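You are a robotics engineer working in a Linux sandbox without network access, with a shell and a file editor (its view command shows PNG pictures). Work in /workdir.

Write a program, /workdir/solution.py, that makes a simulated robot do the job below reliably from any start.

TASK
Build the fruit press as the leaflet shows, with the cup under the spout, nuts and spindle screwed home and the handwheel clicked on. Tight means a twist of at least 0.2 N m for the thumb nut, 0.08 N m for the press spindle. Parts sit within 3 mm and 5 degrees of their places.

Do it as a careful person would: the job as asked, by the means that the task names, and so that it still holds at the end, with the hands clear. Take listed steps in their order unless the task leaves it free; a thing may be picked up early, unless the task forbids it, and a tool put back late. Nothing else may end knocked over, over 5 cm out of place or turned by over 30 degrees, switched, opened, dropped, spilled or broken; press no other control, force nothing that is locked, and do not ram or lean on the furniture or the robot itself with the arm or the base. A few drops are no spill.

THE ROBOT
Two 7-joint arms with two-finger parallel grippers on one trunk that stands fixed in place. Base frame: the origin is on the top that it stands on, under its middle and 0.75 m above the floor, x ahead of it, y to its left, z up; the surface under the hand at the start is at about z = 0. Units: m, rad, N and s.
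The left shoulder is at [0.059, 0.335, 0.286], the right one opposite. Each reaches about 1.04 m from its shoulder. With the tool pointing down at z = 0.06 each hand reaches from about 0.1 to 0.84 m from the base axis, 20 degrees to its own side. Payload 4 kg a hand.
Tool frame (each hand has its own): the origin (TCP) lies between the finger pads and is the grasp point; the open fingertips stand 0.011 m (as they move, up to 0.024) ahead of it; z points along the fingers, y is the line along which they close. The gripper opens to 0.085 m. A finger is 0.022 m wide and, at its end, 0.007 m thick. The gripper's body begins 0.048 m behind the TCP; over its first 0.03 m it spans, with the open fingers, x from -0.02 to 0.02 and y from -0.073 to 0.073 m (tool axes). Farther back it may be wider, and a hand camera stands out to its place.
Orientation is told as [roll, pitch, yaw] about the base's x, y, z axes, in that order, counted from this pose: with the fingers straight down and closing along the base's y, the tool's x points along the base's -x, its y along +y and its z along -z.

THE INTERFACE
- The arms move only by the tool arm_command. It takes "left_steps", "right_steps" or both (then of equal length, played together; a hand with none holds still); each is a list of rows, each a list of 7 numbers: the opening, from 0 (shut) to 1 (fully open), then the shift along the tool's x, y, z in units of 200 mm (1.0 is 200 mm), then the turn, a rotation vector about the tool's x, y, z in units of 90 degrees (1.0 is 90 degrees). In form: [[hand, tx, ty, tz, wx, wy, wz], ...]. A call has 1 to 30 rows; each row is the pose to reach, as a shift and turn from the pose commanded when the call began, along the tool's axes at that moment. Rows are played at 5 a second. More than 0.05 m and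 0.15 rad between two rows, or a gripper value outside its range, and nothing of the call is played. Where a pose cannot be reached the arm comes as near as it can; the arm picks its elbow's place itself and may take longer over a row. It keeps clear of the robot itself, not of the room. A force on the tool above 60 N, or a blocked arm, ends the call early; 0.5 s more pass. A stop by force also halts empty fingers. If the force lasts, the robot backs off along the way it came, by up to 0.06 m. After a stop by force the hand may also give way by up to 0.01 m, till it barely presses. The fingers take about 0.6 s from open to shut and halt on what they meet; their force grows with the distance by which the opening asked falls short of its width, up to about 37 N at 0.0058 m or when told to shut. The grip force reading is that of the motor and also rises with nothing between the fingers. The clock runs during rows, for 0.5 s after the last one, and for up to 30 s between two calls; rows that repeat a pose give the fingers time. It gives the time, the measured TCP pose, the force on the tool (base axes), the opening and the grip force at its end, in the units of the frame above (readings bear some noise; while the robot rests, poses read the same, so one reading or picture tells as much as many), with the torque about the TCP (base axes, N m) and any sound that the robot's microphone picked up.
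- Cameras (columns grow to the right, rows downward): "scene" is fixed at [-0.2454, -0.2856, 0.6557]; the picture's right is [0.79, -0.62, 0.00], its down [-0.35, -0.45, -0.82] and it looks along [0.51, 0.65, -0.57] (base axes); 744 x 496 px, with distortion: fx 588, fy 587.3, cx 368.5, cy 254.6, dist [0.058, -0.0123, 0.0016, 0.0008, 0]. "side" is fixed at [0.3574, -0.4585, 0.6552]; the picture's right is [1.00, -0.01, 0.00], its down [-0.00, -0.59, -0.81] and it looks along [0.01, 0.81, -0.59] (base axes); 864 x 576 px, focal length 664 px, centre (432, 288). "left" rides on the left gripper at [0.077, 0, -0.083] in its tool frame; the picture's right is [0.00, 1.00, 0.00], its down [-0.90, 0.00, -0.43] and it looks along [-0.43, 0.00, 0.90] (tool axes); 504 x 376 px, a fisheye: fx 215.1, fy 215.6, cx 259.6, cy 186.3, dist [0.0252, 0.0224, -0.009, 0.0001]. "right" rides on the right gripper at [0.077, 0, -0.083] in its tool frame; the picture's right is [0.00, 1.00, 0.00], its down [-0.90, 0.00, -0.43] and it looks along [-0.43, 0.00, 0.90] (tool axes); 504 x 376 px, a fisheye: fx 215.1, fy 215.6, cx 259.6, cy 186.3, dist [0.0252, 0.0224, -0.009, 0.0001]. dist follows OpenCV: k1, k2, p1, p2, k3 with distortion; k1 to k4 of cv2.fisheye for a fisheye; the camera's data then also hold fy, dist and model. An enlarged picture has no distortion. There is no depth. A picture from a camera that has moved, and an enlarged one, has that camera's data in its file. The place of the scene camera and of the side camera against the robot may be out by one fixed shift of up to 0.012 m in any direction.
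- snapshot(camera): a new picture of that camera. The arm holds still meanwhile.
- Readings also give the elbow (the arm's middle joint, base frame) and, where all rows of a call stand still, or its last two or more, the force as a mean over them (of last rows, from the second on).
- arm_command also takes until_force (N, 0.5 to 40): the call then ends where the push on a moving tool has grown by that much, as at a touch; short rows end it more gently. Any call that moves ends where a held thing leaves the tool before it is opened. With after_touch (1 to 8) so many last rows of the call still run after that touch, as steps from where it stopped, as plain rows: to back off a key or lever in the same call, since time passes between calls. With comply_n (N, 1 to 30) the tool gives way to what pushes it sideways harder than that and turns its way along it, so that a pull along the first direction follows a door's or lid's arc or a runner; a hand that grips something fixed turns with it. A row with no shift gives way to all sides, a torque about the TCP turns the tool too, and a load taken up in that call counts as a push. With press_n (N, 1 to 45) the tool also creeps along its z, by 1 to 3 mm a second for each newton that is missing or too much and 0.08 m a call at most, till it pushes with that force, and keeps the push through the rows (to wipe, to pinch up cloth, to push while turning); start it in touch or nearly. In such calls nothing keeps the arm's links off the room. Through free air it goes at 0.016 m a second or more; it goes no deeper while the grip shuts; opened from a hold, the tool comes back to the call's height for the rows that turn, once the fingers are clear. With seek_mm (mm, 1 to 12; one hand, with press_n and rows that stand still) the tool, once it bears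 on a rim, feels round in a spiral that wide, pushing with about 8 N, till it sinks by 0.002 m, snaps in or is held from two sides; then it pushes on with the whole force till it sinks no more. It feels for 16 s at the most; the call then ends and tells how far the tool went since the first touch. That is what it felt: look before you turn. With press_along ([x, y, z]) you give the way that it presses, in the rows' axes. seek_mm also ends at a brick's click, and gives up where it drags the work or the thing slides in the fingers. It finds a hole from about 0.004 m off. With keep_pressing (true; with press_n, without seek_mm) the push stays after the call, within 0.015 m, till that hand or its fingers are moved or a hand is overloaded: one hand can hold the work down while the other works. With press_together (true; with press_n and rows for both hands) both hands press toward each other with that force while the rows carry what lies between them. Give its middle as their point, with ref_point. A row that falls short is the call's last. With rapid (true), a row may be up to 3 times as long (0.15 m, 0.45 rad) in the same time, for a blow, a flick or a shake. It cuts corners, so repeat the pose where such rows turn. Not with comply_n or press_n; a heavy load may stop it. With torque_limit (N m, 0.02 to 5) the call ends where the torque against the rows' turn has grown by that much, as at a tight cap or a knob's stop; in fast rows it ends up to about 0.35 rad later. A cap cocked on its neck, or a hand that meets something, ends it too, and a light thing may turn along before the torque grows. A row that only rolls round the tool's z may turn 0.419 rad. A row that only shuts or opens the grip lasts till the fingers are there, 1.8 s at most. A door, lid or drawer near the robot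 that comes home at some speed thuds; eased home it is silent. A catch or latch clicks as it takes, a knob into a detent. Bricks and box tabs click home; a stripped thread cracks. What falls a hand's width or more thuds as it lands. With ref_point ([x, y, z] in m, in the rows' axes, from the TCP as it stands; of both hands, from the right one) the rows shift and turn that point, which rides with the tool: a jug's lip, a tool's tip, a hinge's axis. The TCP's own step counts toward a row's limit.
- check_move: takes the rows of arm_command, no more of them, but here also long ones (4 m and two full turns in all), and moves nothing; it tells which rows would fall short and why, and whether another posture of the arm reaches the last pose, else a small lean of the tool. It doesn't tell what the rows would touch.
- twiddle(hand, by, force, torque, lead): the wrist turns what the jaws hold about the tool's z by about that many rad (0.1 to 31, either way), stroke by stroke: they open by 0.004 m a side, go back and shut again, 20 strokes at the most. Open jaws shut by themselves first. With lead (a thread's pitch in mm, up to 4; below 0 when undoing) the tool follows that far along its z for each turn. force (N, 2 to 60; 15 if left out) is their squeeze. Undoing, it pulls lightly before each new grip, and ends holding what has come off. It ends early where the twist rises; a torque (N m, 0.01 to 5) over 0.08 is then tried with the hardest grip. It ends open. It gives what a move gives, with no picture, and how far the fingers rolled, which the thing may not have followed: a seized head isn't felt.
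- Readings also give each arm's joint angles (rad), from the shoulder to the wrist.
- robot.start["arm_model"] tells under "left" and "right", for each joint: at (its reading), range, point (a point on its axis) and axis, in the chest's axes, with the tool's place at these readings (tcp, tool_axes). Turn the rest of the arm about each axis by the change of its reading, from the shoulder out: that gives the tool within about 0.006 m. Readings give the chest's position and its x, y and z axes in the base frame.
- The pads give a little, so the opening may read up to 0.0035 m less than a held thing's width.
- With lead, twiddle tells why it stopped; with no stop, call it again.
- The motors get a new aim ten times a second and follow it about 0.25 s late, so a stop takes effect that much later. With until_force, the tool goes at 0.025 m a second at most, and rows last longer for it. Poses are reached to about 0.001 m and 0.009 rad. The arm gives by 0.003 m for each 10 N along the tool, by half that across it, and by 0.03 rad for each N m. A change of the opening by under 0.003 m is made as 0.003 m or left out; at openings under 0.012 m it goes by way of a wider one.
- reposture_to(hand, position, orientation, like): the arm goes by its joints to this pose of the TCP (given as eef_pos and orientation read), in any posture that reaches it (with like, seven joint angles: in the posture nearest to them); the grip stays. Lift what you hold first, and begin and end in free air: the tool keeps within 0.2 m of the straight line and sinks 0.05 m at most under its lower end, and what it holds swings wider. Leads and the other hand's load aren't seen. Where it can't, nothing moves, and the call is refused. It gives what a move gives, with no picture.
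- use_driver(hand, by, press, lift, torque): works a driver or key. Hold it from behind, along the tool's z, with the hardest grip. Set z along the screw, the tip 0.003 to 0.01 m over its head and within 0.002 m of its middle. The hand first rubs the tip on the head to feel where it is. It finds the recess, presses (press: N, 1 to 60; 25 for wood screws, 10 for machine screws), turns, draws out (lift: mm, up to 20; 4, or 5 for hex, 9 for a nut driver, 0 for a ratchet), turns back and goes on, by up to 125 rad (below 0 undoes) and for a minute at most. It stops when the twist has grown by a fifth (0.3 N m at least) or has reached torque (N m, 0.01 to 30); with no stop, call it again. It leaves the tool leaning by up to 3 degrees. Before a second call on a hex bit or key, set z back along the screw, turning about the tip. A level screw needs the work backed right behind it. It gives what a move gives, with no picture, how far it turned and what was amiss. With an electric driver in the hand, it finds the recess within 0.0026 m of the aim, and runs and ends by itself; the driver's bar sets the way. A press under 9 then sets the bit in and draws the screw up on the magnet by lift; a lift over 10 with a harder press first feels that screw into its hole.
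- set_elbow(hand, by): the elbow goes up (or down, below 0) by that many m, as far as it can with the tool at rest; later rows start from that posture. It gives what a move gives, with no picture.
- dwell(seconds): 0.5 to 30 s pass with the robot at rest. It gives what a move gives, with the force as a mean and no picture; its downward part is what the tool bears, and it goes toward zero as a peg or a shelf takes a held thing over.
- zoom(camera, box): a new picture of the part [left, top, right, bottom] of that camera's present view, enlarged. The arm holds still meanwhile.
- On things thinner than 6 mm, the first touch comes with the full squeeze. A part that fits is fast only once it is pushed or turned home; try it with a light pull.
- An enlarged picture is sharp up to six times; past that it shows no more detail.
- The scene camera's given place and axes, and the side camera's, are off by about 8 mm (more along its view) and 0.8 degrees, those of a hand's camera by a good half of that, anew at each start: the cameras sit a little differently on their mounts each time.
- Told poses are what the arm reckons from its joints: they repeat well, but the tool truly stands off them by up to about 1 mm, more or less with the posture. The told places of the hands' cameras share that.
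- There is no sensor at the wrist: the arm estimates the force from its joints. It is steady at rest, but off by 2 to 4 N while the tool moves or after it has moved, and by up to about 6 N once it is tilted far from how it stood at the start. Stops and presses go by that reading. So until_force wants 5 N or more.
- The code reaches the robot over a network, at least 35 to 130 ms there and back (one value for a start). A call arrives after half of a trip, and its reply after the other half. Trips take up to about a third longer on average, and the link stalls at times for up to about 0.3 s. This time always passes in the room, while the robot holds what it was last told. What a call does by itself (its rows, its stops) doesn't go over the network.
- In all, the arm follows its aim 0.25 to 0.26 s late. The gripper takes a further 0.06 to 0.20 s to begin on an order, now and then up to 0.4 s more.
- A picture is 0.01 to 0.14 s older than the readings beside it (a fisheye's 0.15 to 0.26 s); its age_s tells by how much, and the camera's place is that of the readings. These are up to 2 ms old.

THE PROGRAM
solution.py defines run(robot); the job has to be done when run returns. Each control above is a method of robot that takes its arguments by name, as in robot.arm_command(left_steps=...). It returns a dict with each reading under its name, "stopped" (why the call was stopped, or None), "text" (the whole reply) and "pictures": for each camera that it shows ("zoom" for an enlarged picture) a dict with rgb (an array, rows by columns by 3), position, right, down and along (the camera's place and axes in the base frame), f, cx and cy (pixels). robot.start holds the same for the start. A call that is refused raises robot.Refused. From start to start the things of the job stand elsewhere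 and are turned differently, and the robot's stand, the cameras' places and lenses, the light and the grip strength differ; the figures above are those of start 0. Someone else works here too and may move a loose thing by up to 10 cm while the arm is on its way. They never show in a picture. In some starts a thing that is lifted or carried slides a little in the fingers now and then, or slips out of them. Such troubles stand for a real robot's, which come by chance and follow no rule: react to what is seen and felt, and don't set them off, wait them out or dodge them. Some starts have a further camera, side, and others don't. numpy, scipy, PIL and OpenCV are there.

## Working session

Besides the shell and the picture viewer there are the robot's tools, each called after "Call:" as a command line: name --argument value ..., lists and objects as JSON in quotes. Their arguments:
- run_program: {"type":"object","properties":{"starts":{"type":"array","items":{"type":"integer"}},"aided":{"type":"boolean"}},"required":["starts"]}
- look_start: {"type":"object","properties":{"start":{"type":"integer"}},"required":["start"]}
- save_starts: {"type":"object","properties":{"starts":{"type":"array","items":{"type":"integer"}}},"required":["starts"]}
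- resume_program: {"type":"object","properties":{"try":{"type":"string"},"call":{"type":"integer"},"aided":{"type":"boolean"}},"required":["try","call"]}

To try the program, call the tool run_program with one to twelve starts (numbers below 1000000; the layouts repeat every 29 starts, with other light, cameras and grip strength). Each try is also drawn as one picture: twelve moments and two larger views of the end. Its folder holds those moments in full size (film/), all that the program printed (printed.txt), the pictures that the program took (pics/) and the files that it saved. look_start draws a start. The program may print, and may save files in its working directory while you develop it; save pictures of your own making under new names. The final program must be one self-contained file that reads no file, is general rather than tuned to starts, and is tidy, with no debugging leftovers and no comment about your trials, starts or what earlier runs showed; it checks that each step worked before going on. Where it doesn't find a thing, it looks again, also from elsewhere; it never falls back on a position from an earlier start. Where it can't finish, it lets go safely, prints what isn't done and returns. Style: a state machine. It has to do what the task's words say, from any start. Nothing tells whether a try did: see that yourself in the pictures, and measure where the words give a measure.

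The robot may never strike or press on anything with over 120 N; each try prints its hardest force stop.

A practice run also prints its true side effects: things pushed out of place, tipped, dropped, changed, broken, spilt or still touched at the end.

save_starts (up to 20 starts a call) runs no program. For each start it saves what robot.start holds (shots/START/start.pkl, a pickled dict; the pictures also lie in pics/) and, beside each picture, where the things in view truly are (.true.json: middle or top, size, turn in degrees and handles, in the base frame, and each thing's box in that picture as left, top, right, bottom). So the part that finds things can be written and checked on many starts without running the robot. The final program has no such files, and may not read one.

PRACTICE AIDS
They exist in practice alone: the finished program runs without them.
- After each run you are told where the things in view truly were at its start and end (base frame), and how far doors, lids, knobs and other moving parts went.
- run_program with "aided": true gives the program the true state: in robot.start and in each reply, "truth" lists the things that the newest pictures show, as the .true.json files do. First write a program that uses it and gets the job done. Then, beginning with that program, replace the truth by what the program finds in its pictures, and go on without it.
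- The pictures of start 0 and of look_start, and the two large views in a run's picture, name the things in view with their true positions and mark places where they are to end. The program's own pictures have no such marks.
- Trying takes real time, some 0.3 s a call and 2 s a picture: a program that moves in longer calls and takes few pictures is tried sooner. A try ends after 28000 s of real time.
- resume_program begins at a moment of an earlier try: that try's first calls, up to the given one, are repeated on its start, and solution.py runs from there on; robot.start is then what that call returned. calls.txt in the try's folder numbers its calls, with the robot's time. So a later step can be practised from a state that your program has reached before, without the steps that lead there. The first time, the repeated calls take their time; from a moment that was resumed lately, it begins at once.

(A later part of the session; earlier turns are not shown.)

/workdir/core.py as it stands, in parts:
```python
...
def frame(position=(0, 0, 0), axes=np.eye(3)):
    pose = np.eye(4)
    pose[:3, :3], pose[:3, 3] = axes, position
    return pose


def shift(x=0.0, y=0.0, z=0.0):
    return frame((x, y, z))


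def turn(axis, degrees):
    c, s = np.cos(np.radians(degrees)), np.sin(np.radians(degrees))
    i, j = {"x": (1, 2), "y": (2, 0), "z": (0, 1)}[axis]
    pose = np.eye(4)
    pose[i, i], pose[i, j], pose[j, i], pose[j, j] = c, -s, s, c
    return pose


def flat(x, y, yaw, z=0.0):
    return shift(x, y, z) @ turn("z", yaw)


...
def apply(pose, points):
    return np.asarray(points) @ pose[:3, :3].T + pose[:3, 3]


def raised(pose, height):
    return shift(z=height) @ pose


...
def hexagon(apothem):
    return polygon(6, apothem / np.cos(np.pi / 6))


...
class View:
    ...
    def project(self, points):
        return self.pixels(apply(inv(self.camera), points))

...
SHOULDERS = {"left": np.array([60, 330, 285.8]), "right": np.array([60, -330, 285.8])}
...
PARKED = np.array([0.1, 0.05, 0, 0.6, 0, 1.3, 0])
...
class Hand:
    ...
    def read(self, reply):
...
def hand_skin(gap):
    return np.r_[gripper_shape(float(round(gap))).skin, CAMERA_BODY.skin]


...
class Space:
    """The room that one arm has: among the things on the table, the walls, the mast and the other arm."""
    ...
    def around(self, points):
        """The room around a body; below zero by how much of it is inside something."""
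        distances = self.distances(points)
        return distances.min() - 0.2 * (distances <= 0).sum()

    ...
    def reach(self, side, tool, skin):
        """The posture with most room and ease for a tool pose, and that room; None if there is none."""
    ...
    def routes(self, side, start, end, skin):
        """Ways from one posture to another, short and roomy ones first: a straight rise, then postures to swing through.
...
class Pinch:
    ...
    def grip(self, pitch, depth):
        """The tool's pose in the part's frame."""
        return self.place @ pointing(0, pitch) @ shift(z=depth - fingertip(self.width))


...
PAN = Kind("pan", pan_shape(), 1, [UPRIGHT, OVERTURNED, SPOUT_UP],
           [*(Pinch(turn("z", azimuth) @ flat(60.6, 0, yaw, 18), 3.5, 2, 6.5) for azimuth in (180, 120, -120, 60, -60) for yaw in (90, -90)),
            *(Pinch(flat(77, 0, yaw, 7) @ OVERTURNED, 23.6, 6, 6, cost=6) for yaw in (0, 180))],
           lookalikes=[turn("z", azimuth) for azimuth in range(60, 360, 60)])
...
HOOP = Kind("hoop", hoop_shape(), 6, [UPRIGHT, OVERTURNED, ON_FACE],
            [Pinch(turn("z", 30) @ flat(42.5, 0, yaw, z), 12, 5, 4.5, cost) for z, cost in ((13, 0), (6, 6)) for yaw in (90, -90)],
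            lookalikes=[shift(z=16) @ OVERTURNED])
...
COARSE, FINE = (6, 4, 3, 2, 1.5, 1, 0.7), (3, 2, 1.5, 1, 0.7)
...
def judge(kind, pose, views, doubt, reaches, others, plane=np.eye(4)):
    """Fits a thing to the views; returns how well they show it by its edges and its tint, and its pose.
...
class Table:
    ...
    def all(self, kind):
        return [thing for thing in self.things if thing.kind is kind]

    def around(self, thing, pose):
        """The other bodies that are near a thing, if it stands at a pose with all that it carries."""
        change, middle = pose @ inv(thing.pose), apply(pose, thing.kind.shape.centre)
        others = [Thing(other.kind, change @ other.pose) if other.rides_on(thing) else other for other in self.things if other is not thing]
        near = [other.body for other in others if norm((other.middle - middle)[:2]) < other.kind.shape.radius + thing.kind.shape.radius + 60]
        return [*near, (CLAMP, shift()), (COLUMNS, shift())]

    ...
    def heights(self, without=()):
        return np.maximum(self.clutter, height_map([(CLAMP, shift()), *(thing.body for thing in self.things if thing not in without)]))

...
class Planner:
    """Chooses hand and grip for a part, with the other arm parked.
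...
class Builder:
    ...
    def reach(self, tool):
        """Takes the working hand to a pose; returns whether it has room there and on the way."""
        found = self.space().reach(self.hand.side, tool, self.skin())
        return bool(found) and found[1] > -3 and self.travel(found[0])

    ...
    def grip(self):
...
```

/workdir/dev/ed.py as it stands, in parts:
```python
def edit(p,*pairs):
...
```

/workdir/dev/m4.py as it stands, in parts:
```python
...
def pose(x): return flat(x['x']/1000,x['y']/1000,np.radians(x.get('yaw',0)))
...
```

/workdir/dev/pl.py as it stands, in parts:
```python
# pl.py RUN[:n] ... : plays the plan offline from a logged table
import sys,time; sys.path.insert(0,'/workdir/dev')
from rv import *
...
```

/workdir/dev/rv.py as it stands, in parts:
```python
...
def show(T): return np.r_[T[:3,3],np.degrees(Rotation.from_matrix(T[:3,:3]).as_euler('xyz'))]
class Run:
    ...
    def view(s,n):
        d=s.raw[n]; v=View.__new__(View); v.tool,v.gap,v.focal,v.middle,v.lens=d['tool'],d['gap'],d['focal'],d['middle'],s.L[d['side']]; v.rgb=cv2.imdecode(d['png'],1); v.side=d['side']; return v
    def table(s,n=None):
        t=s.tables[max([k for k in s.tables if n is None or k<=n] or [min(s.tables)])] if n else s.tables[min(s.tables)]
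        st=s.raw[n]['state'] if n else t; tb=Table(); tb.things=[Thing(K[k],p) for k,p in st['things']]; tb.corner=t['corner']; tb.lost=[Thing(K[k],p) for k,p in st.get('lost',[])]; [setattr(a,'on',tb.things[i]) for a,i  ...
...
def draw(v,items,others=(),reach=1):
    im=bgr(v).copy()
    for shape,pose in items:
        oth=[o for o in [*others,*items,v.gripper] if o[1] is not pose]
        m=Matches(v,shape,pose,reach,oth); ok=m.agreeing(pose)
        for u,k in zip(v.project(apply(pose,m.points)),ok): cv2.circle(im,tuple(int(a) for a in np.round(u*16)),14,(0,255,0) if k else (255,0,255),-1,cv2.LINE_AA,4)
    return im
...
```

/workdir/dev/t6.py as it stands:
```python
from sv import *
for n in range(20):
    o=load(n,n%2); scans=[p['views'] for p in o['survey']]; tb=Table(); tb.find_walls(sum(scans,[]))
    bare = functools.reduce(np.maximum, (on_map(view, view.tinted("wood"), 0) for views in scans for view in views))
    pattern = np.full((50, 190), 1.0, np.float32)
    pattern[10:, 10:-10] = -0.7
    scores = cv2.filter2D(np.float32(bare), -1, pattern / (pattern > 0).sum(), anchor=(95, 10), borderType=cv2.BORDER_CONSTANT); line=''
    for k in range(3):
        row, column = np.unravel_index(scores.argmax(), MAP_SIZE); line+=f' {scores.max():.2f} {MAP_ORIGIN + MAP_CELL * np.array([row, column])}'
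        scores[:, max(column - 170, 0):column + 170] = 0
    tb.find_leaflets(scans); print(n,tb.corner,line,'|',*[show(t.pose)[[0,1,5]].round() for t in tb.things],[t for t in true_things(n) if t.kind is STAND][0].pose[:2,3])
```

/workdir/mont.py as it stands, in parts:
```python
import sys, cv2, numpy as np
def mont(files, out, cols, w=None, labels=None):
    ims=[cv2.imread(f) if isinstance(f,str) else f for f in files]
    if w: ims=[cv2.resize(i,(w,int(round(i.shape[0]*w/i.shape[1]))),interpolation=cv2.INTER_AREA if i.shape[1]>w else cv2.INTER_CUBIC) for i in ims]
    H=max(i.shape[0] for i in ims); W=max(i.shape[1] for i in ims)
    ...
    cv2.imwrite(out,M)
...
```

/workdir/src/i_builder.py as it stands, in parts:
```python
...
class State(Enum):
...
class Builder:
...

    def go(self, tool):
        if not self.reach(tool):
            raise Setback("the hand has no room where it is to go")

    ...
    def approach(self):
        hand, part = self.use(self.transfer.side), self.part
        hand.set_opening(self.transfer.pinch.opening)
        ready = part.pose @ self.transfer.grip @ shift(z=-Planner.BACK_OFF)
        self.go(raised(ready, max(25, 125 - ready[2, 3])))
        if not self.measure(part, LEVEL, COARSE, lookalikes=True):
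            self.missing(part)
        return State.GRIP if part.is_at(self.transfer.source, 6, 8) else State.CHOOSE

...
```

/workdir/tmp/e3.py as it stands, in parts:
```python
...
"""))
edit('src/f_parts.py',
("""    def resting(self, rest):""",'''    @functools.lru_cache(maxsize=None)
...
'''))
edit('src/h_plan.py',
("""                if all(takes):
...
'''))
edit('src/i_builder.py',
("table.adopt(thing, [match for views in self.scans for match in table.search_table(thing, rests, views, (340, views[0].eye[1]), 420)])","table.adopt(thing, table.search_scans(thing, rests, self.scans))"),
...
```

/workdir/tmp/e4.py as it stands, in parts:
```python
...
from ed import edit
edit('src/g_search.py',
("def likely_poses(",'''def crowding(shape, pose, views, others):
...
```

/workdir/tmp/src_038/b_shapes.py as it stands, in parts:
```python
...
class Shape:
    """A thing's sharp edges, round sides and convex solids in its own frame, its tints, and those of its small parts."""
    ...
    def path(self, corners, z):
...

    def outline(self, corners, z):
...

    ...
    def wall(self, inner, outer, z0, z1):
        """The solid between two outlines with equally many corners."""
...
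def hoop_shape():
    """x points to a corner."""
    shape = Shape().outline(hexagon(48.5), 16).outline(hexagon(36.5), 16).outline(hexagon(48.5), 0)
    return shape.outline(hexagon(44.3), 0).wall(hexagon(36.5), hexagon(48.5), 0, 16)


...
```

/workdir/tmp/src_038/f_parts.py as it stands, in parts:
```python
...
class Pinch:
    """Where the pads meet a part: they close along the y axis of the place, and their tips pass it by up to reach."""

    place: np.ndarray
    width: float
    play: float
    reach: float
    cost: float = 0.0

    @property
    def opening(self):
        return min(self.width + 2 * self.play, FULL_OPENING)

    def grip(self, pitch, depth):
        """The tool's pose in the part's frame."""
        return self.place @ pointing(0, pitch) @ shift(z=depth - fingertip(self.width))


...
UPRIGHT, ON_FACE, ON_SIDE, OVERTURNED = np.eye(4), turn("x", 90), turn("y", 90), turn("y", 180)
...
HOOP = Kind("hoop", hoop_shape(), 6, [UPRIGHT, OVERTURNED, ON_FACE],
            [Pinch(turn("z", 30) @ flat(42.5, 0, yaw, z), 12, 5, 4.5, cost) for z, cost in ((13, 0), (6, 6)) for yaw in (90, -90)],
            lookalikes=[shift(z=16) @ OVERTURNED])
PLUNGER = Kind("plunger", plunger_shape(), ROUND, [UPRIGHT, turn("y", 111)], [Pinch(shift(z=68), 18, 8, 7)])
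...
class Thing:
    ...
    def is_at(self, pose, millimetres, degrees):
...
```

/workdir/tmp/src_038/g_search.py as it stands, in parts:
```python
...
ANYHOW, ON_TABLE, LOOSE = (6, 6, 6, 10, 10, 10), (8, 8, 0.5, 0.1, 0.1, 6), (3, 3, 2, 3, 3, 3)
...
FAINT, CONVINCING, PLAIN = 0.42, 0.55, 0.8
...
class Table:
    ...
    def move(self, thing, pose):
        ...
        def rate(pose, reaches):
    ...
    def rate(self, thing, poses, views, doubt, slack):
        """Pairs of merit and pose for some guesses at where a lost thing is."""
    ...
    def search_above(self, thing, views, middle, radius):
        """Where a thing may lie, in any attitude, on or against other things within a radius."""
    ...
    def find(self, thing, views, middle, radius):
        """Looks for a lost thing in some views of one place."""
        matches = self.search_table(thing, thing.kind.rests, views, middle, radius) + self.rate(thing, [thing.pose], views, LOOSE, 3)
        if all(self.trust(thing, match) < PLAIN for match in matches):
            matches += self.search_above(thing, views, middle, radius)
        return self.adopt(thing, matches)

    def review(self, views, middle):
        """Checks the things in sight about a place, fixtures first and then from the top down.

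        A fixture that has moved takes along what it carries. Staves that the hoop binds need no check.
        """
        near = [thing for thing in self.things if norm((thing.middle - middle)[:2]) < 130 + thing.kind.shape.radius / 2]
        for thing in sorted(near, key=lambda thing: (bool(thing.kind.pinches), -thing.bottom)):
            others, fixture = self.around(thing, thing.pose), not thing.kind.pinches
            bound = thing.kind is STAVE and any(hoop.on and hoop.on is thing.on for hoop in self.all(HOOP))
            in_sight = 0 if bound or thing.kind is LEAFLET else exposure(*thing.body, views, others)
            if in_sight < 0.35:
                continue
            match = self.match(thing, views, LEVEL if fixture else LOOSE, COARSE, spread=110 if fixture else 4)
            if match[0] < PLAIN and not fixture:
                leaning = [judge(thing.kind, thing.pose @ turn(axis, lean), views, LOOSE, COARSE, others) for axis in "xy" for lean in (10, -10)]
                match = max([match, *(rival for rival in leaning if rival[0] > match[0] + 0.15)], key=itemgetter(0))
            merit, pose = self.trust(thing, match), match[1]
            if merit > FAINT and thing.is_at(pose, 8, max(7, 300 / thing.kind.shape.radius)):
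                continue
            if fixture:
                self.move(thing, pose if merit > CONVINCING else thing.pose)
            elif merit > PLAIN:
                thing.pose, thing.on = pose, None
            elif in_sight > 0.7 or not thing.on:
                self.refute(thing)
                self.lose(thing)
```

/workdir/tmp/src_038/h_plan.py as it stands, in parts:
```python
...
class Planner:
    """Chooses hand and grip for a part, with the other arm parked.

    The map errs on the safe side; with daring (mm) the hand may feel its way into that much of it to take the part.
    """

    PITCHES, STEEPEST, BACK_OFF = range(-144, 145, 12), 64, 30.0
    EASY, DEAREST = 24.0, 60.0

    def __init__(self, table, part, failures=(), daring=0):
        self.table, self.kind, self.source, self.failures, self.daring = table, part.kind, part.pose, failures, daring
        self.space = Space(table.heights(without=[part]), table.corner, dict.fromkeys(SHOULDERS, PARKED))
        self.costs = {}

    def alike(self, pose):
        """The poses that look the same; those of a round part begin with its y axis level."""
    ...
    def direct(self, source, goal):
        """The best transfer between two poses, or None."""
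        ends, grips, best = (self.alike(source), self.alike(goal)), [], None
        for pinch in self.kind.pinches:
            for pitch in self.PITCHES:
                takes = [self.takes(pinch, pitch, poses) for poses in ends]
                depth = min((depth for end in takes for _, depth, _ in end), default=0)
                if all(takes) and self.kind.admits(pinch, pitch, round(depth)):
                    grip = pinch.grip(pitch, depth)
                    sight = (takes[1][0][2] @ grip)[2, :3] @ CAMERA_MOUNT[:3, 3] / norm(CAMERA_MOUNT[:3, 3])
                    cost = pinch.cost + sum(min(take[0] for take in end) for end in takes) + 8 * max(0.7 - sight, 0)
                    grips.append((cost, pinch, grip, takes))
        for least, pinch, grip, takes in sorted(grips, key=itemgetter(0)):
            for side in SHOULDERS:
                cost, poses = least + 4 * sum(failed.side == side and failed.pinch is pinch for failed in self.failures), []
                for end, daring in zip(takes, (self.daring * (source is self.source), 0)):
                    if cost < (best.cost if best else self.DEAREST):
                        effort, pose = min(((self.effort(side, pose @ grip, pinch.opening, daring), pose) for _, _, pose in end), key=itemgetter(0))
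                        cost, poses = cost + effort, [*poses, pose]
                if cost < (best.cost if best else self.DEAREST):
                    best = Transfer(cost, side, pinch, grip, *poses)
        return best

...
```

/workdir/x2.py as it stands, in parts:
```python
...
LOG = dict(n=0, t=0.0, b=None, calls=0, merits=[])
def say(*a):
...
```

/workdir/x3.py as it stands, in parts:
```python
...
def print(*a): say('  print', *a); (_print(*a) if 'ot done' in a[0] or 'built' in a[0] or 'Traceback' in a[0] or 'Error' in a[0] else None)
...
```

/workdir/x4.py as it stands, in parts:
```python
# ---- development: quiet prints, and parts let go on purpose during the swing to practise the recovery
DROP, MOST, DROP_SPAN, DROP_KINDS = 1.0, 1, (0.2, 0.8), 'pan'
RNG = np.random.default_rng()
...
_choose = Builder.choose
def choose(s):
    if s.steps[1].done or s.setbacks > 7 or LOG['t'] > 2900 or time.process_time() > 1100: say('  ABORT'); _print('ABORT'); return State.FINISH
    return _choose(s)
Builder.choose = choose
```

View /workdir/tmp/m.png

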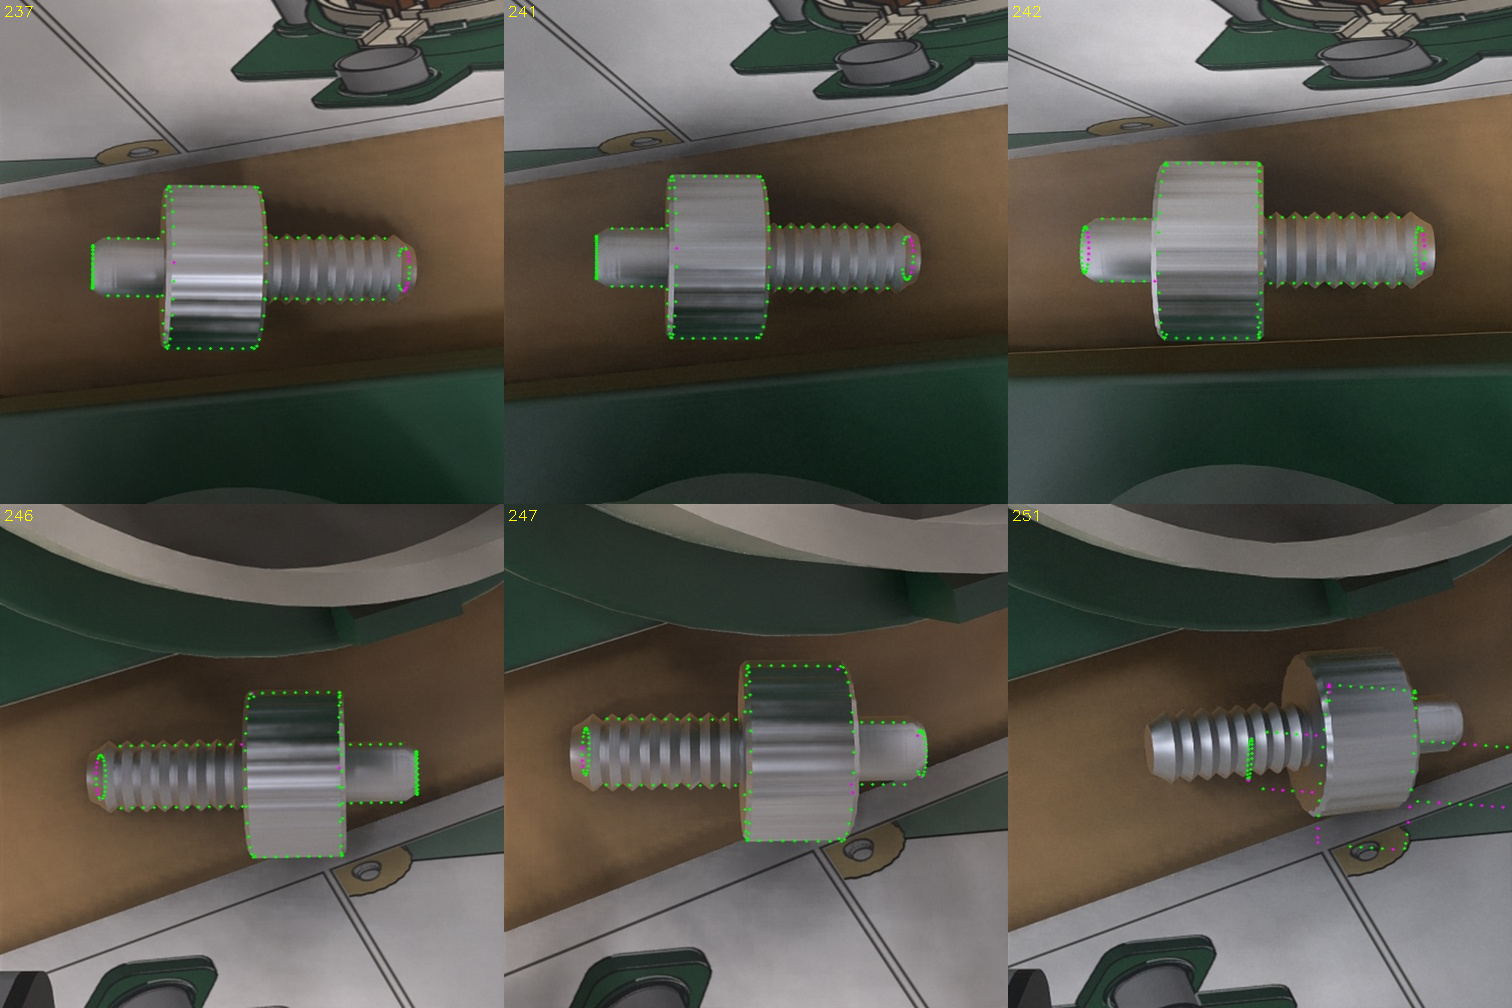

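```bash
cd /workdir; export OMP_NUM_THREADS=1 OPENCV_FOR_THREADS_NUM=1; cat dev/ed.py; cat > tmp/e1.py <<'E'
import sys; sys.path.insert(0,'/workdir/dev')
from ed import edit
edit('src/b_shapes.py',('''    """x points to a corner."""
    shape = Shape().outline(hexagon(48.5), 16).outline(hexagon(36.5), 16).outline(hexagon(48.5), 0)
    return shape.outline(hexagon(44.3), 0).wall(hexagon(36.5), hexagon(48.5), 0, 16)
''','''    """A wall with a flange on top; x points to a corner."""
    shape = Shape().wall(hexagon(45), hexagon(48.5), 0, 16).wall(hexagon(36.4), hexagon(45), 13, 16)
    for apothem, z in ((48.5, 16), (36.4, 16), (36.4, 13), (47.1, 0), (48.5, 0)):
        shape.outline(hexagon(apothem), z)
    return shape
'''))
edit('src/f_parts.py',('''    """Where the pads meet a part: they close along the y axis of the place, and their tips pass it by up to reach."""
''','''    """Where the pads meet a part: they close along the y axis of the place, and their tips pass it by up to reach.

    They come down its z axis, or pitched from it by up to the sweep.
    """
'''),('''    cost: float = 0.0

    @property
    def opening''','''    cost: float = 0.0
    sweep: int = 144

    @property
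    def opening'''),
('''            [Pinch(turn("z", 30) @ flat(42.5, 0, yaw, z), 12, 5, 4.5, cost) for z, cost in ((13, 0), (6, 6)) for yaw in (90, -90)],
''','''            [*(Pinch(turn("z", 30) @ flat(42.5, 0, yaw, 13), 12, 5, 4.5, sweep=84) for yaw in (90, -90)),
             *(Pinch(turn("z", 30) @ flat(46.75, 0, yaw) @ OVERTURNED, 3.5, 5, 6, cost=6, sweep=72) for yaw in (90, -90))],
'''))
edit('src/h_plan.py',('''    PITCHES, STEEPEST, BACK_OFF = range(-144, 145, 12), 64, 30.0
''','''    STEEPEST, BACK_OFF = 64, 30.0
'''),('''            for pitch in self.PITCHES:
''','''            for pitch in range(-pinch.sweep, pinch.sweep + 1, 12):
'''))
edit('src/g_search.py',('''            matches += self.search_above(thing, views, middle, radius)
        return self.adopt''','''            matches += self.search_above(thing, views, middle, radius)
        _, best = max(matches, key=itemgetter(0))
        matches += self.rate(thing, [best @ change for change in thing.kind.lookalikes], views, LOOSE, 3)
        return self.adopt'''),
('''            if merit > FAINT and thing.is_at(pose, 8, max(7, 300 / thing.kind.shape.radius)):
                continue
            if fixture:
                self.move(thing, pose if merit > CONVINCING else thing.pose)
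''','''            if fixture:
                if merit > CONVINCING and not thing.is_at(pose, 2.5, 1.5):
                    self.move(thing, pose)
            elif merit > FAINT and thing.is_at(pose, 8, max(7, 300 / thing.kind.shape.radius)):
                continue
'''))
E
python3 tmp/e1.py; grep -n "PITCHES" -r src dev x*.py | head; python3 build.py x2.py x3.py; cat dev/pl.py; cat dev/rev.py; python3 dev/rev.py 038_start95:v136 038_start99:v132 038_start99:v138 038_start103:v257 2>&1 | cut -c1-220
```

```text
def edit(p,*pairs):
    p='/workdir/'+p; s=open(p).read()
    for old,new in pairs:
        if isinstance(old,tuple):
            a=s.index(old[0]); b=s.index(old[1],a) if old[1] else len(s); s=s[:a]+new+s[b:]
        else:
            assert s.count(old)==1,(p,old,s.count(old)); s=s.replace(old,new)
    open(p,'w').write(s)
dev/t4.py:18:            for pitch in pl.PITCHES:
2099 lines
# pl.py RUN[:n] ... : plays the plan offline from a logged table
import sys,time; sys.path.insert(0,'/workdir/dev')
from rv import *
from multiprocessing import Pool
def play(tb,limit=40):
    b=Builder.__new__(Builder); b.table=tb; b.steps=leaflet_steps(); b.stand=tb.all(STAND)[0]; b.doubts=[]; b.searches=99; b.transfer=None; out=[]
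    b.doubt=lambda p: State.CHOOSE
    import builtins, core; core.print=lambda *a: None
    for s in b.steps:
        b.step=s
        if b.base is None: break
        place=b.base.pose@s.place
        p=next((p for p in b.loose_parts() if p.kind is s.kind and p.on and p.is_at(place,4,6)),None)
        if p: s.part,s.done=p,True
    for _ in range(limit):
        try: r=b.choose()
        except Setback as e: out.append('SETBACK'); continue
        if r is State.FINISH: break
        if r is State.APPROACH:
            t=b.transfer; lean=lambda P: round(np.degrees(np.arccos(min(1,-(P@t.grip)[2,2]))))
            out.append(f"{b.part.kind.name} {t.side[0]} {t.cost:.0f} w{t.pinch.width:g} {lean(t.source)}/{lean(t.goal)}"+('' if t.final else ' RELAY'))
            b.part.pose=t.goal; b.part.on=None
        if r in (State.SCREW,State.PRESS): b.complete('')
    return out
def job(a):
    r,_,n=a.partition(':'); t0=time.process_time(); out=play(Run(r).table(int(n) if n else None))
    return f'{a} {time.process_time()-t0:.0f}s: '+'; '.join(out)
if __name__=='__main__':
    with Pool(2) as p:
        for s in p.imap(job,sys.argv[1:]): print(s,flush=True)
# rev.py RUN:index,index ... : reviews offline (index into the run's reviews); prints what changes
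import sys,time; sys.path.insert(0,'/workdir/dev')
from rv import *
import core
from multiprocessing import Pool
def reviews(r):
    out=[]
    for l in open(folder(r)+'/log.txt'):
        if ' REVIEW ' in l: p=np.array(l.split('[')[-1].strip(' ]\n').split(),float)
        if ' views ' in l: out.append((eval(l.split('views')[1]),p))
    return out
def job(a):
    r,(ns,point)=a; R=Run(r); tb=R.table(ns[-1]); views=[R.view(n) for n in ns]; before={t:(t.pose,t.on) for t in tb.things}; t0=time.process_time(); out=[]
    adopt=tb.adopt
    def ad(thing,m):
        m=sorted(m,key=lambda m:-m[0]); out.append(f"adopt {thing.kind.name} {m[0][0]:.2f} {show(m[0][1]).round().astype(int).tolist()} next {[round(float(k),2) for k,p in m if norm(apply(p,thing.kind.shape.centre)-apply(m[0][1],thing.kind.shape.centre))>15][:2]}"); return adopt(thing,m)
    tb.adopt=ad
    tb.review(views,point)
    for t,(p,on) in before.items():
        if t in tb.lost: out.append(f'LOST {t.kind.name}')
        elif not np.allclose(p,t.pose): out.append(f'MOVED {t.kind.name} %.0f/%.0f'%t.distance_from(p))
    if FIND:
        for t in tb.lost[:]:
            if t.kind.pinches: tb.find(t,views,point,210)
    return f'{r} v{ns[-1]} {time.process_time()-t0:.0f}s '+'; '.join(out)
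if __name__=='__main__':
    FIND='-n' not in sys.argv; jobs=[]
    for a in sys.argv[1:]:
        if a=='-n': continue
        r,_,k=a.partition(':'); vs=reviews(r); jobs+=[(r,v) for i,v in enumerate(vs) if not k or str(i) in k.split(',') or f'v{v[0][-1]}' in k.split(',')]
    with Pool(2) as p:
        for s in p.imap(job,jobs): print(s,flush=True)
038_start95 v136 24s adopt hoop 0.77 [490, 326, 25, -174, 7, 94] next [0.4, 0.36]
038_start99 v132 24s adopt hoop 0.84 [322, 155, 22, 172, 3, 18] next [0.28, 0.25]
038_start99 v138 3s adopt hoop 0.81 [319, 192, 15, -180, 0, -164] next [0.32, 0.28]
038_start103 v257 19s MOVED stand 7/4; MOVED pan 8/4; MOVED stave 9/4; MOVED stave 8/4; MOVED stave 6/4; MOVED stave 11/4; MOVED stave 6/4; MOVED stave 11/4; MOVED yoke 8/4; MOVED hoop 8/4; MOVED plunger 8/0; MOVED cup 7
```

```bash
cd /workdir; export OMP_NUM_THREADS=1 OPENCV_FOR_THREADS_NUM=1; cat > tmp/t4.py <<'E'
import sys; sys.path.insert(0,'/workdir/dev')
from rv import *
R=Run('038_start95')
print([o for o in R.raw[136]['truth'] if 'hoop' in o['name']])
tb=R.table(136); views=[R.view(n) for n in (134,135,136)]; h=[t for t in tb.lost if t.kind is HOOP][0]
P=frame((490,326,25),Rotation.from_euler('xyz',[-174,7,94],degrees=True).as_matrix())
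ims=[]
for p in (P,P@HOOP.lookalikes[0]):
    m,q=tb.rate(h,[p],views,LOOSE,3)[0]; o=tb.around(h,q); print(round(m,2),show(q),judge(HOOP,q,views,LOOSE,FINE,o)[0])
    for v in views:
        im=draw(v,[(HOOP.shape,q)],o); c=np.int32(v.project(apply(q,HOOP.shape.centre))); im=cv2.getRectSubPix(im,(200,200),tuple(map(float,c))); ims.append(cv2.resize(im,None,fx=2.4,fy=2.4,interpolation=cv2.INTER_CUBIC))
mont(ims,'/workdir/tmp/m.png',3,None,['over']*3+['up']*3)
E
python3 tmp/t4.py
```

```text
[{'name': 'basket hoop', 'centre': [0.489, 0.325, 0.017], 'size': [0.097, 0.112, 0.016], 'yaw': -117.0, 'tilt': 170, 'foot_top_z': [-0.001, 0.035]}]
0.76 [ 490.32  325.93   25.11 -174.07    6.92   93.48] 0.76
0.62 [489.12 323.76   8.35  -6.65  -8.31 -86.3 ] 0.6759371221281741
```

View /workdir/tmp/m.png

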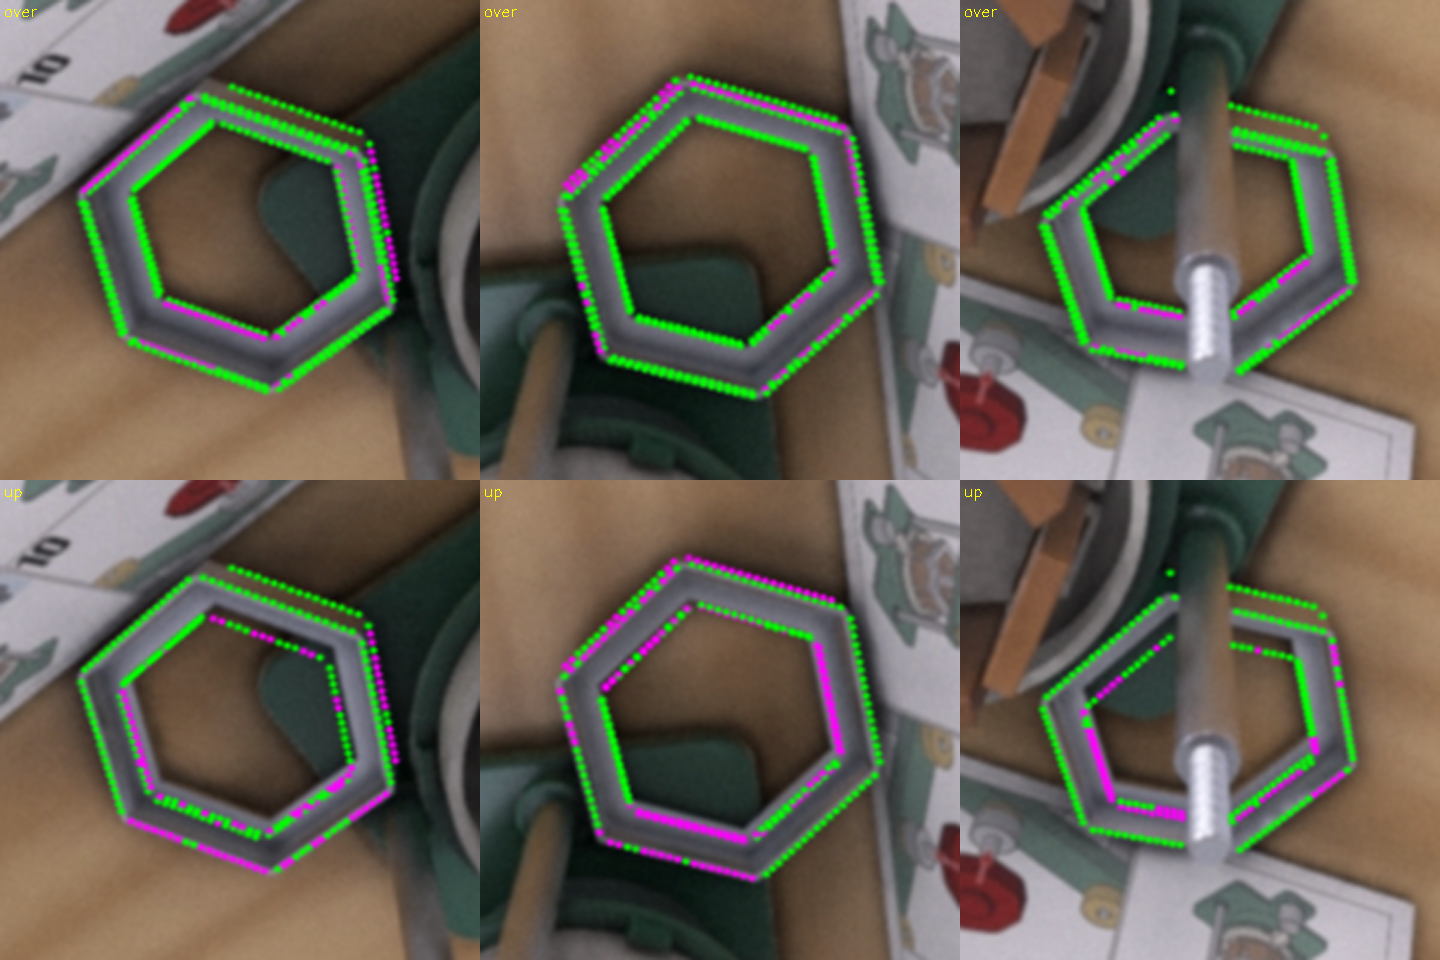

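```bash
cd /workdir; export OMP_NUM_THREADS=1 OPENCV_FOR_THREADS_NUM=1; cat > tmp/t5.py <<'E'
import sys,time; sys.path.insert(0,'/workdir/dev')
from rv import *
lean=lambda t,P: round(np.degrees(np.arccos(min(1,-(P@t.grip)[2,2]))))
for r,n in (('038_start95',139),('038_start99',133),('038_start99',139)):
  for daring in (0,9):
    R=Run(r); tb=R.table(n); h=tb.all(HOOP)[0]
    if h.pose[2,2]>0: h.pose=h.pose@HOOP.lookalikes[0]
    goal=tb.all(PAN)[0].pose@shift(z=61); print(r,n,'daring',daring)
    for k in range(3):
        t0=time.process_time(); t=Planner(tb,h,(),daring).best(goal)
        if not t: print('  none %.0fs'%(time.process_time()-t0)); break
        print('  %.0fs'%(time.process_time()-t0),t.side,'%.0f'%t.cost,'w',t.pinch.width,lean(t,t.source),lean(t,t.goal),t.final,show(t.source),show(t.goal))
        sp=Space(tb.heights(),tb.corner,dict.fromkeys(SHOULDERS,PARKED)); skin=hand_skin(t.pinch.opening); ready=t.source@t.grip@shift(z=-30)
        for hh in (max(25,125-ready[2,3]),70,100,140):
            f=sp.reach(t.side,raised(ready,hh),skin); print('     h %.0f'%hh, f and '%.1f'%f[1], f and bool(next(sp.routes(t.side,PARKED,f[0],skin),None)),end='')
        print()
        h.pose=t.goal
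        if t.final: break
    if t: break
E
python3 tmp/t5.py
```

```text
038_start95 139 daring 0
  24s left 130 w 3.5 10 0 False [ 490.46  326.02   25.32 -170.58   -2.15  152.82] [547.15 541.89  16.   180.     0.   150.  ]
     h 55 29.0 True     h 70 29.0 True     h 100 29.0 True     h 140 29.0 True
  28s left 52 w 3.5 48 50 False [ 547.15  541.89   16.   -180.      0.    -90.  ] [320.49 387.83  48.5   90.    60.    -0.  ]
     h 77 27.3 True     h 70 27.3 True     h 100 27.3 True     h 140 27.3 True
  15s right 25 w 12 50 48 True [320.49 387.83  48.5  -90.    -0.   180.  ] [ 423.84  217.76  120.97   -0.      0.01 -123.51]
     h 66 20.0 True     h 70 24.0 True     h 100 29.0 True     h 140 29.0 True
038_start99 133 daring 0
  24s left 63 w 3.5 30 59 False [322.18 155.44  21.36 177.     8.86  77.66] [233.07 239.86  48.5   90.    60.   -45.  ]
     h 67 29.0 True     h 70 29.0 True     h 100 29.0 True     h 140 29.0 True
  4s right 26 w 12 59 36 True [233.07 239.86  48.5  -90.   -60.   135.  ] [342.65  42.97 120.97   0.01   0.   -93.99]
     h 30 22.0 True     h 70 29.0 True     h 100 29.0 True     h 140 29.0 True
038_start99 139 daring 0
  27s left 54 w 3.5 48 50 False [319.29 191.69  15.06 179.99  -0.01 137.57] [231.62 242.99  48.5   90.    60.   -45.  ]
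     h 78 29.0 True     h 70 29.0 True     h 100 29.0 True     h 140 29.0 True
  4s right 26 w 12 59 36 True [231.62 242.99  48.5  -90.   -60.   135.  ] [342.65  42.97 120.97   0.01   0.   -93.99]
     h 30 23.0 True     h 70 29.0 True     h 100 29.0 True     h 140 29.0 True
```

```bash
cd /workdir; export OMP_NUM_THREADS=1 OPENCV_FOR_THREADS_NUM=1; sed -e "s/for r,n in (.*/for r,n in (('038_start95',139),):/; s/for daring in (0,9)/for daring in (9,)/; s/for k in range(3)/for k in range(1)/" tmp/t5.py > tmp/t6.py; python3 tmp/t6.py; cp core.py tmp/core_new.py; cat tmp/src_038/*.py > core.py; python3 tmp/t6.py; cp tmp/core_new.py core.py
```

```text
038_start95 139 daring 9
  25s right 72 w 3.5 27 59 False [ 490.46  326.02   25.32 -170.58   -2.15  152.82] [192.81  71.23  48.5  -90.    -0.    45.  ]
     h 59 -2.4 True     h 70 -1.2 True     h 100 1.0 True     h 140 29.0 True
038_start95 139 daring 9
  31s right 75 w 12 27 59 False [ 490.46  326.02   25.32 -170.58   -2.15  152.82] [192.81  71.23  48.5  -90.    -0.    45.  ]
     h 64 -3.0 True     h 70 -2.2 True     h 100 -0.4 True     h 140 24.0 True
```

```bash
cd /workdir; export OMP_NUM_THREADS=1 OPENCV_FOR_THREADS_NUM=1; cat > tmp/e1.py <<'E'
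import sys; sys.path.insert(0,'/workdir/dev')
from ed import edit
edit('src/i_builder.py',('''        self.go(raised(ready, max(25, 125 - ready[2, 3])))
''','''        self.go(*(raised(ready, height) for height in (max(25, 125 - ready[2, 3]), 70, 140)))
'''),('''    def go(self, tool):
        if not self.reach(tool):
''','''    def go(self, *tools):
        """Takes the working hand to the first of some poses that it can reach."""
        if not any(map(self.reach, tools)):
'''))
s=open('/workdir/x4.py').read()
s=s.replace("1.0, 1, (0.2, 0.8), 'pan'","1.0, 1, (0.55, 0.85), 'hoop'").replace("s.steps[1].done or s.setbacks > 7","s.steps[8].done or s.setbacks > 7")
s=s.replace("    return _choose(s)\n","""    if LOG.setdefault('flip', RNG.random() < 0.4) and not s.doubts and not s.table.lost:
        LOG['drops'] = 9; h = s.table.all(HOOP)[0]; s.step = s.steps[0]
        if h.pose[2, 2] < -0.9:
            LOG['flip'] = False; h.pose = h.pose @ HOOP.lookalikes[0]; say('  INJECT hoop flipped')
        else:
            t = Planner(s.table, h).best(LOG.setdefault('home', h.pose @ HOOP.lookalikes[0]))
            if t:
                s.transfer = replace(t, final=False); s.part, h.pose = h, t.source
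                return State.APPROACH
            LOG['flip'] = False; LOG['drops'] = 0
    return _choose(s)
""")
open('/workdir/x5.py','w').write(s)
E
python3 tmp/e1.py; python3 build.py x2.py x5.py; cat dev/e2e.py | head -30; time python3 dev/e2e.py runs/036_start59 runs/036_start77 2>&1 | cut -c1-400
```

```text
2100 lines
# e2e.py RUN...: take_stock and the whole plan offline
import sys; sys.path.insert(0,'/workdir/dev')
from scanv import *
from pl import play
from multiprocessing import Pool
def job(r):
    R=Run(r); old=R.table(); b=Builder.__new__(Builder); b.scans=scans(R)[-7:]; b.table=tb=Table(); tb.corner=old.corner
    tb.lost=[Thing(k,shift()) for k in INVENTORY[1:]]; b.stand=old.all(STAND)[0]; b.take_stock()
    return r+' lost '+str([t.kind.name for t in tb.lost])+' '+'; '.join(play(tb))
with Pool(2) as p:
    for s in p.imap(job,sys.argv[1:]): print(s,flush=True)
runs/036_start59 lost [] cup r 0 w42 0/0; pan r 6 w3.5 24/24; stave l 3 w36 0/0; stave l 4 w36 0/0; stave l 1 w8 0/0; stave l 0 w8 0/0; stave l 1 w8 0/0; stave l 1 w8 0/0; hoop r 8 w12 0/0; plunger r 0 w18 0/0; yoke l 2 w30 0/0; nut l 3 w27.6 12/12; nut r 1 w27.6 12/12; spindle l 12 w28 30/60; handwheel r 3 w55 12/12
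runs/036_start77 lost [] cup l 2 w42 12/12; pan l 1 w3.5 0/0; stave r 5 w36 0/0; stave l 4 w36 0/0; stave r 0 w8 0/0; stave l 1 w8 0/0; stave r 1 w8 0/0; stave l 1 w8 0/0; hoop l 10 w12 12/12; plunger l 0 w18 0/0; yoke r 8 w30 12/12; nut r 0 w27.6 0/0; nut r 5 w27.6 24/24; spindle r 22 w54 12/12 RELAY; spindle r 10 w28 42/48; handwheel l 0 w55 0/0
real	0m52.578s
user	1m33.935s
sys	0m0.602s
```

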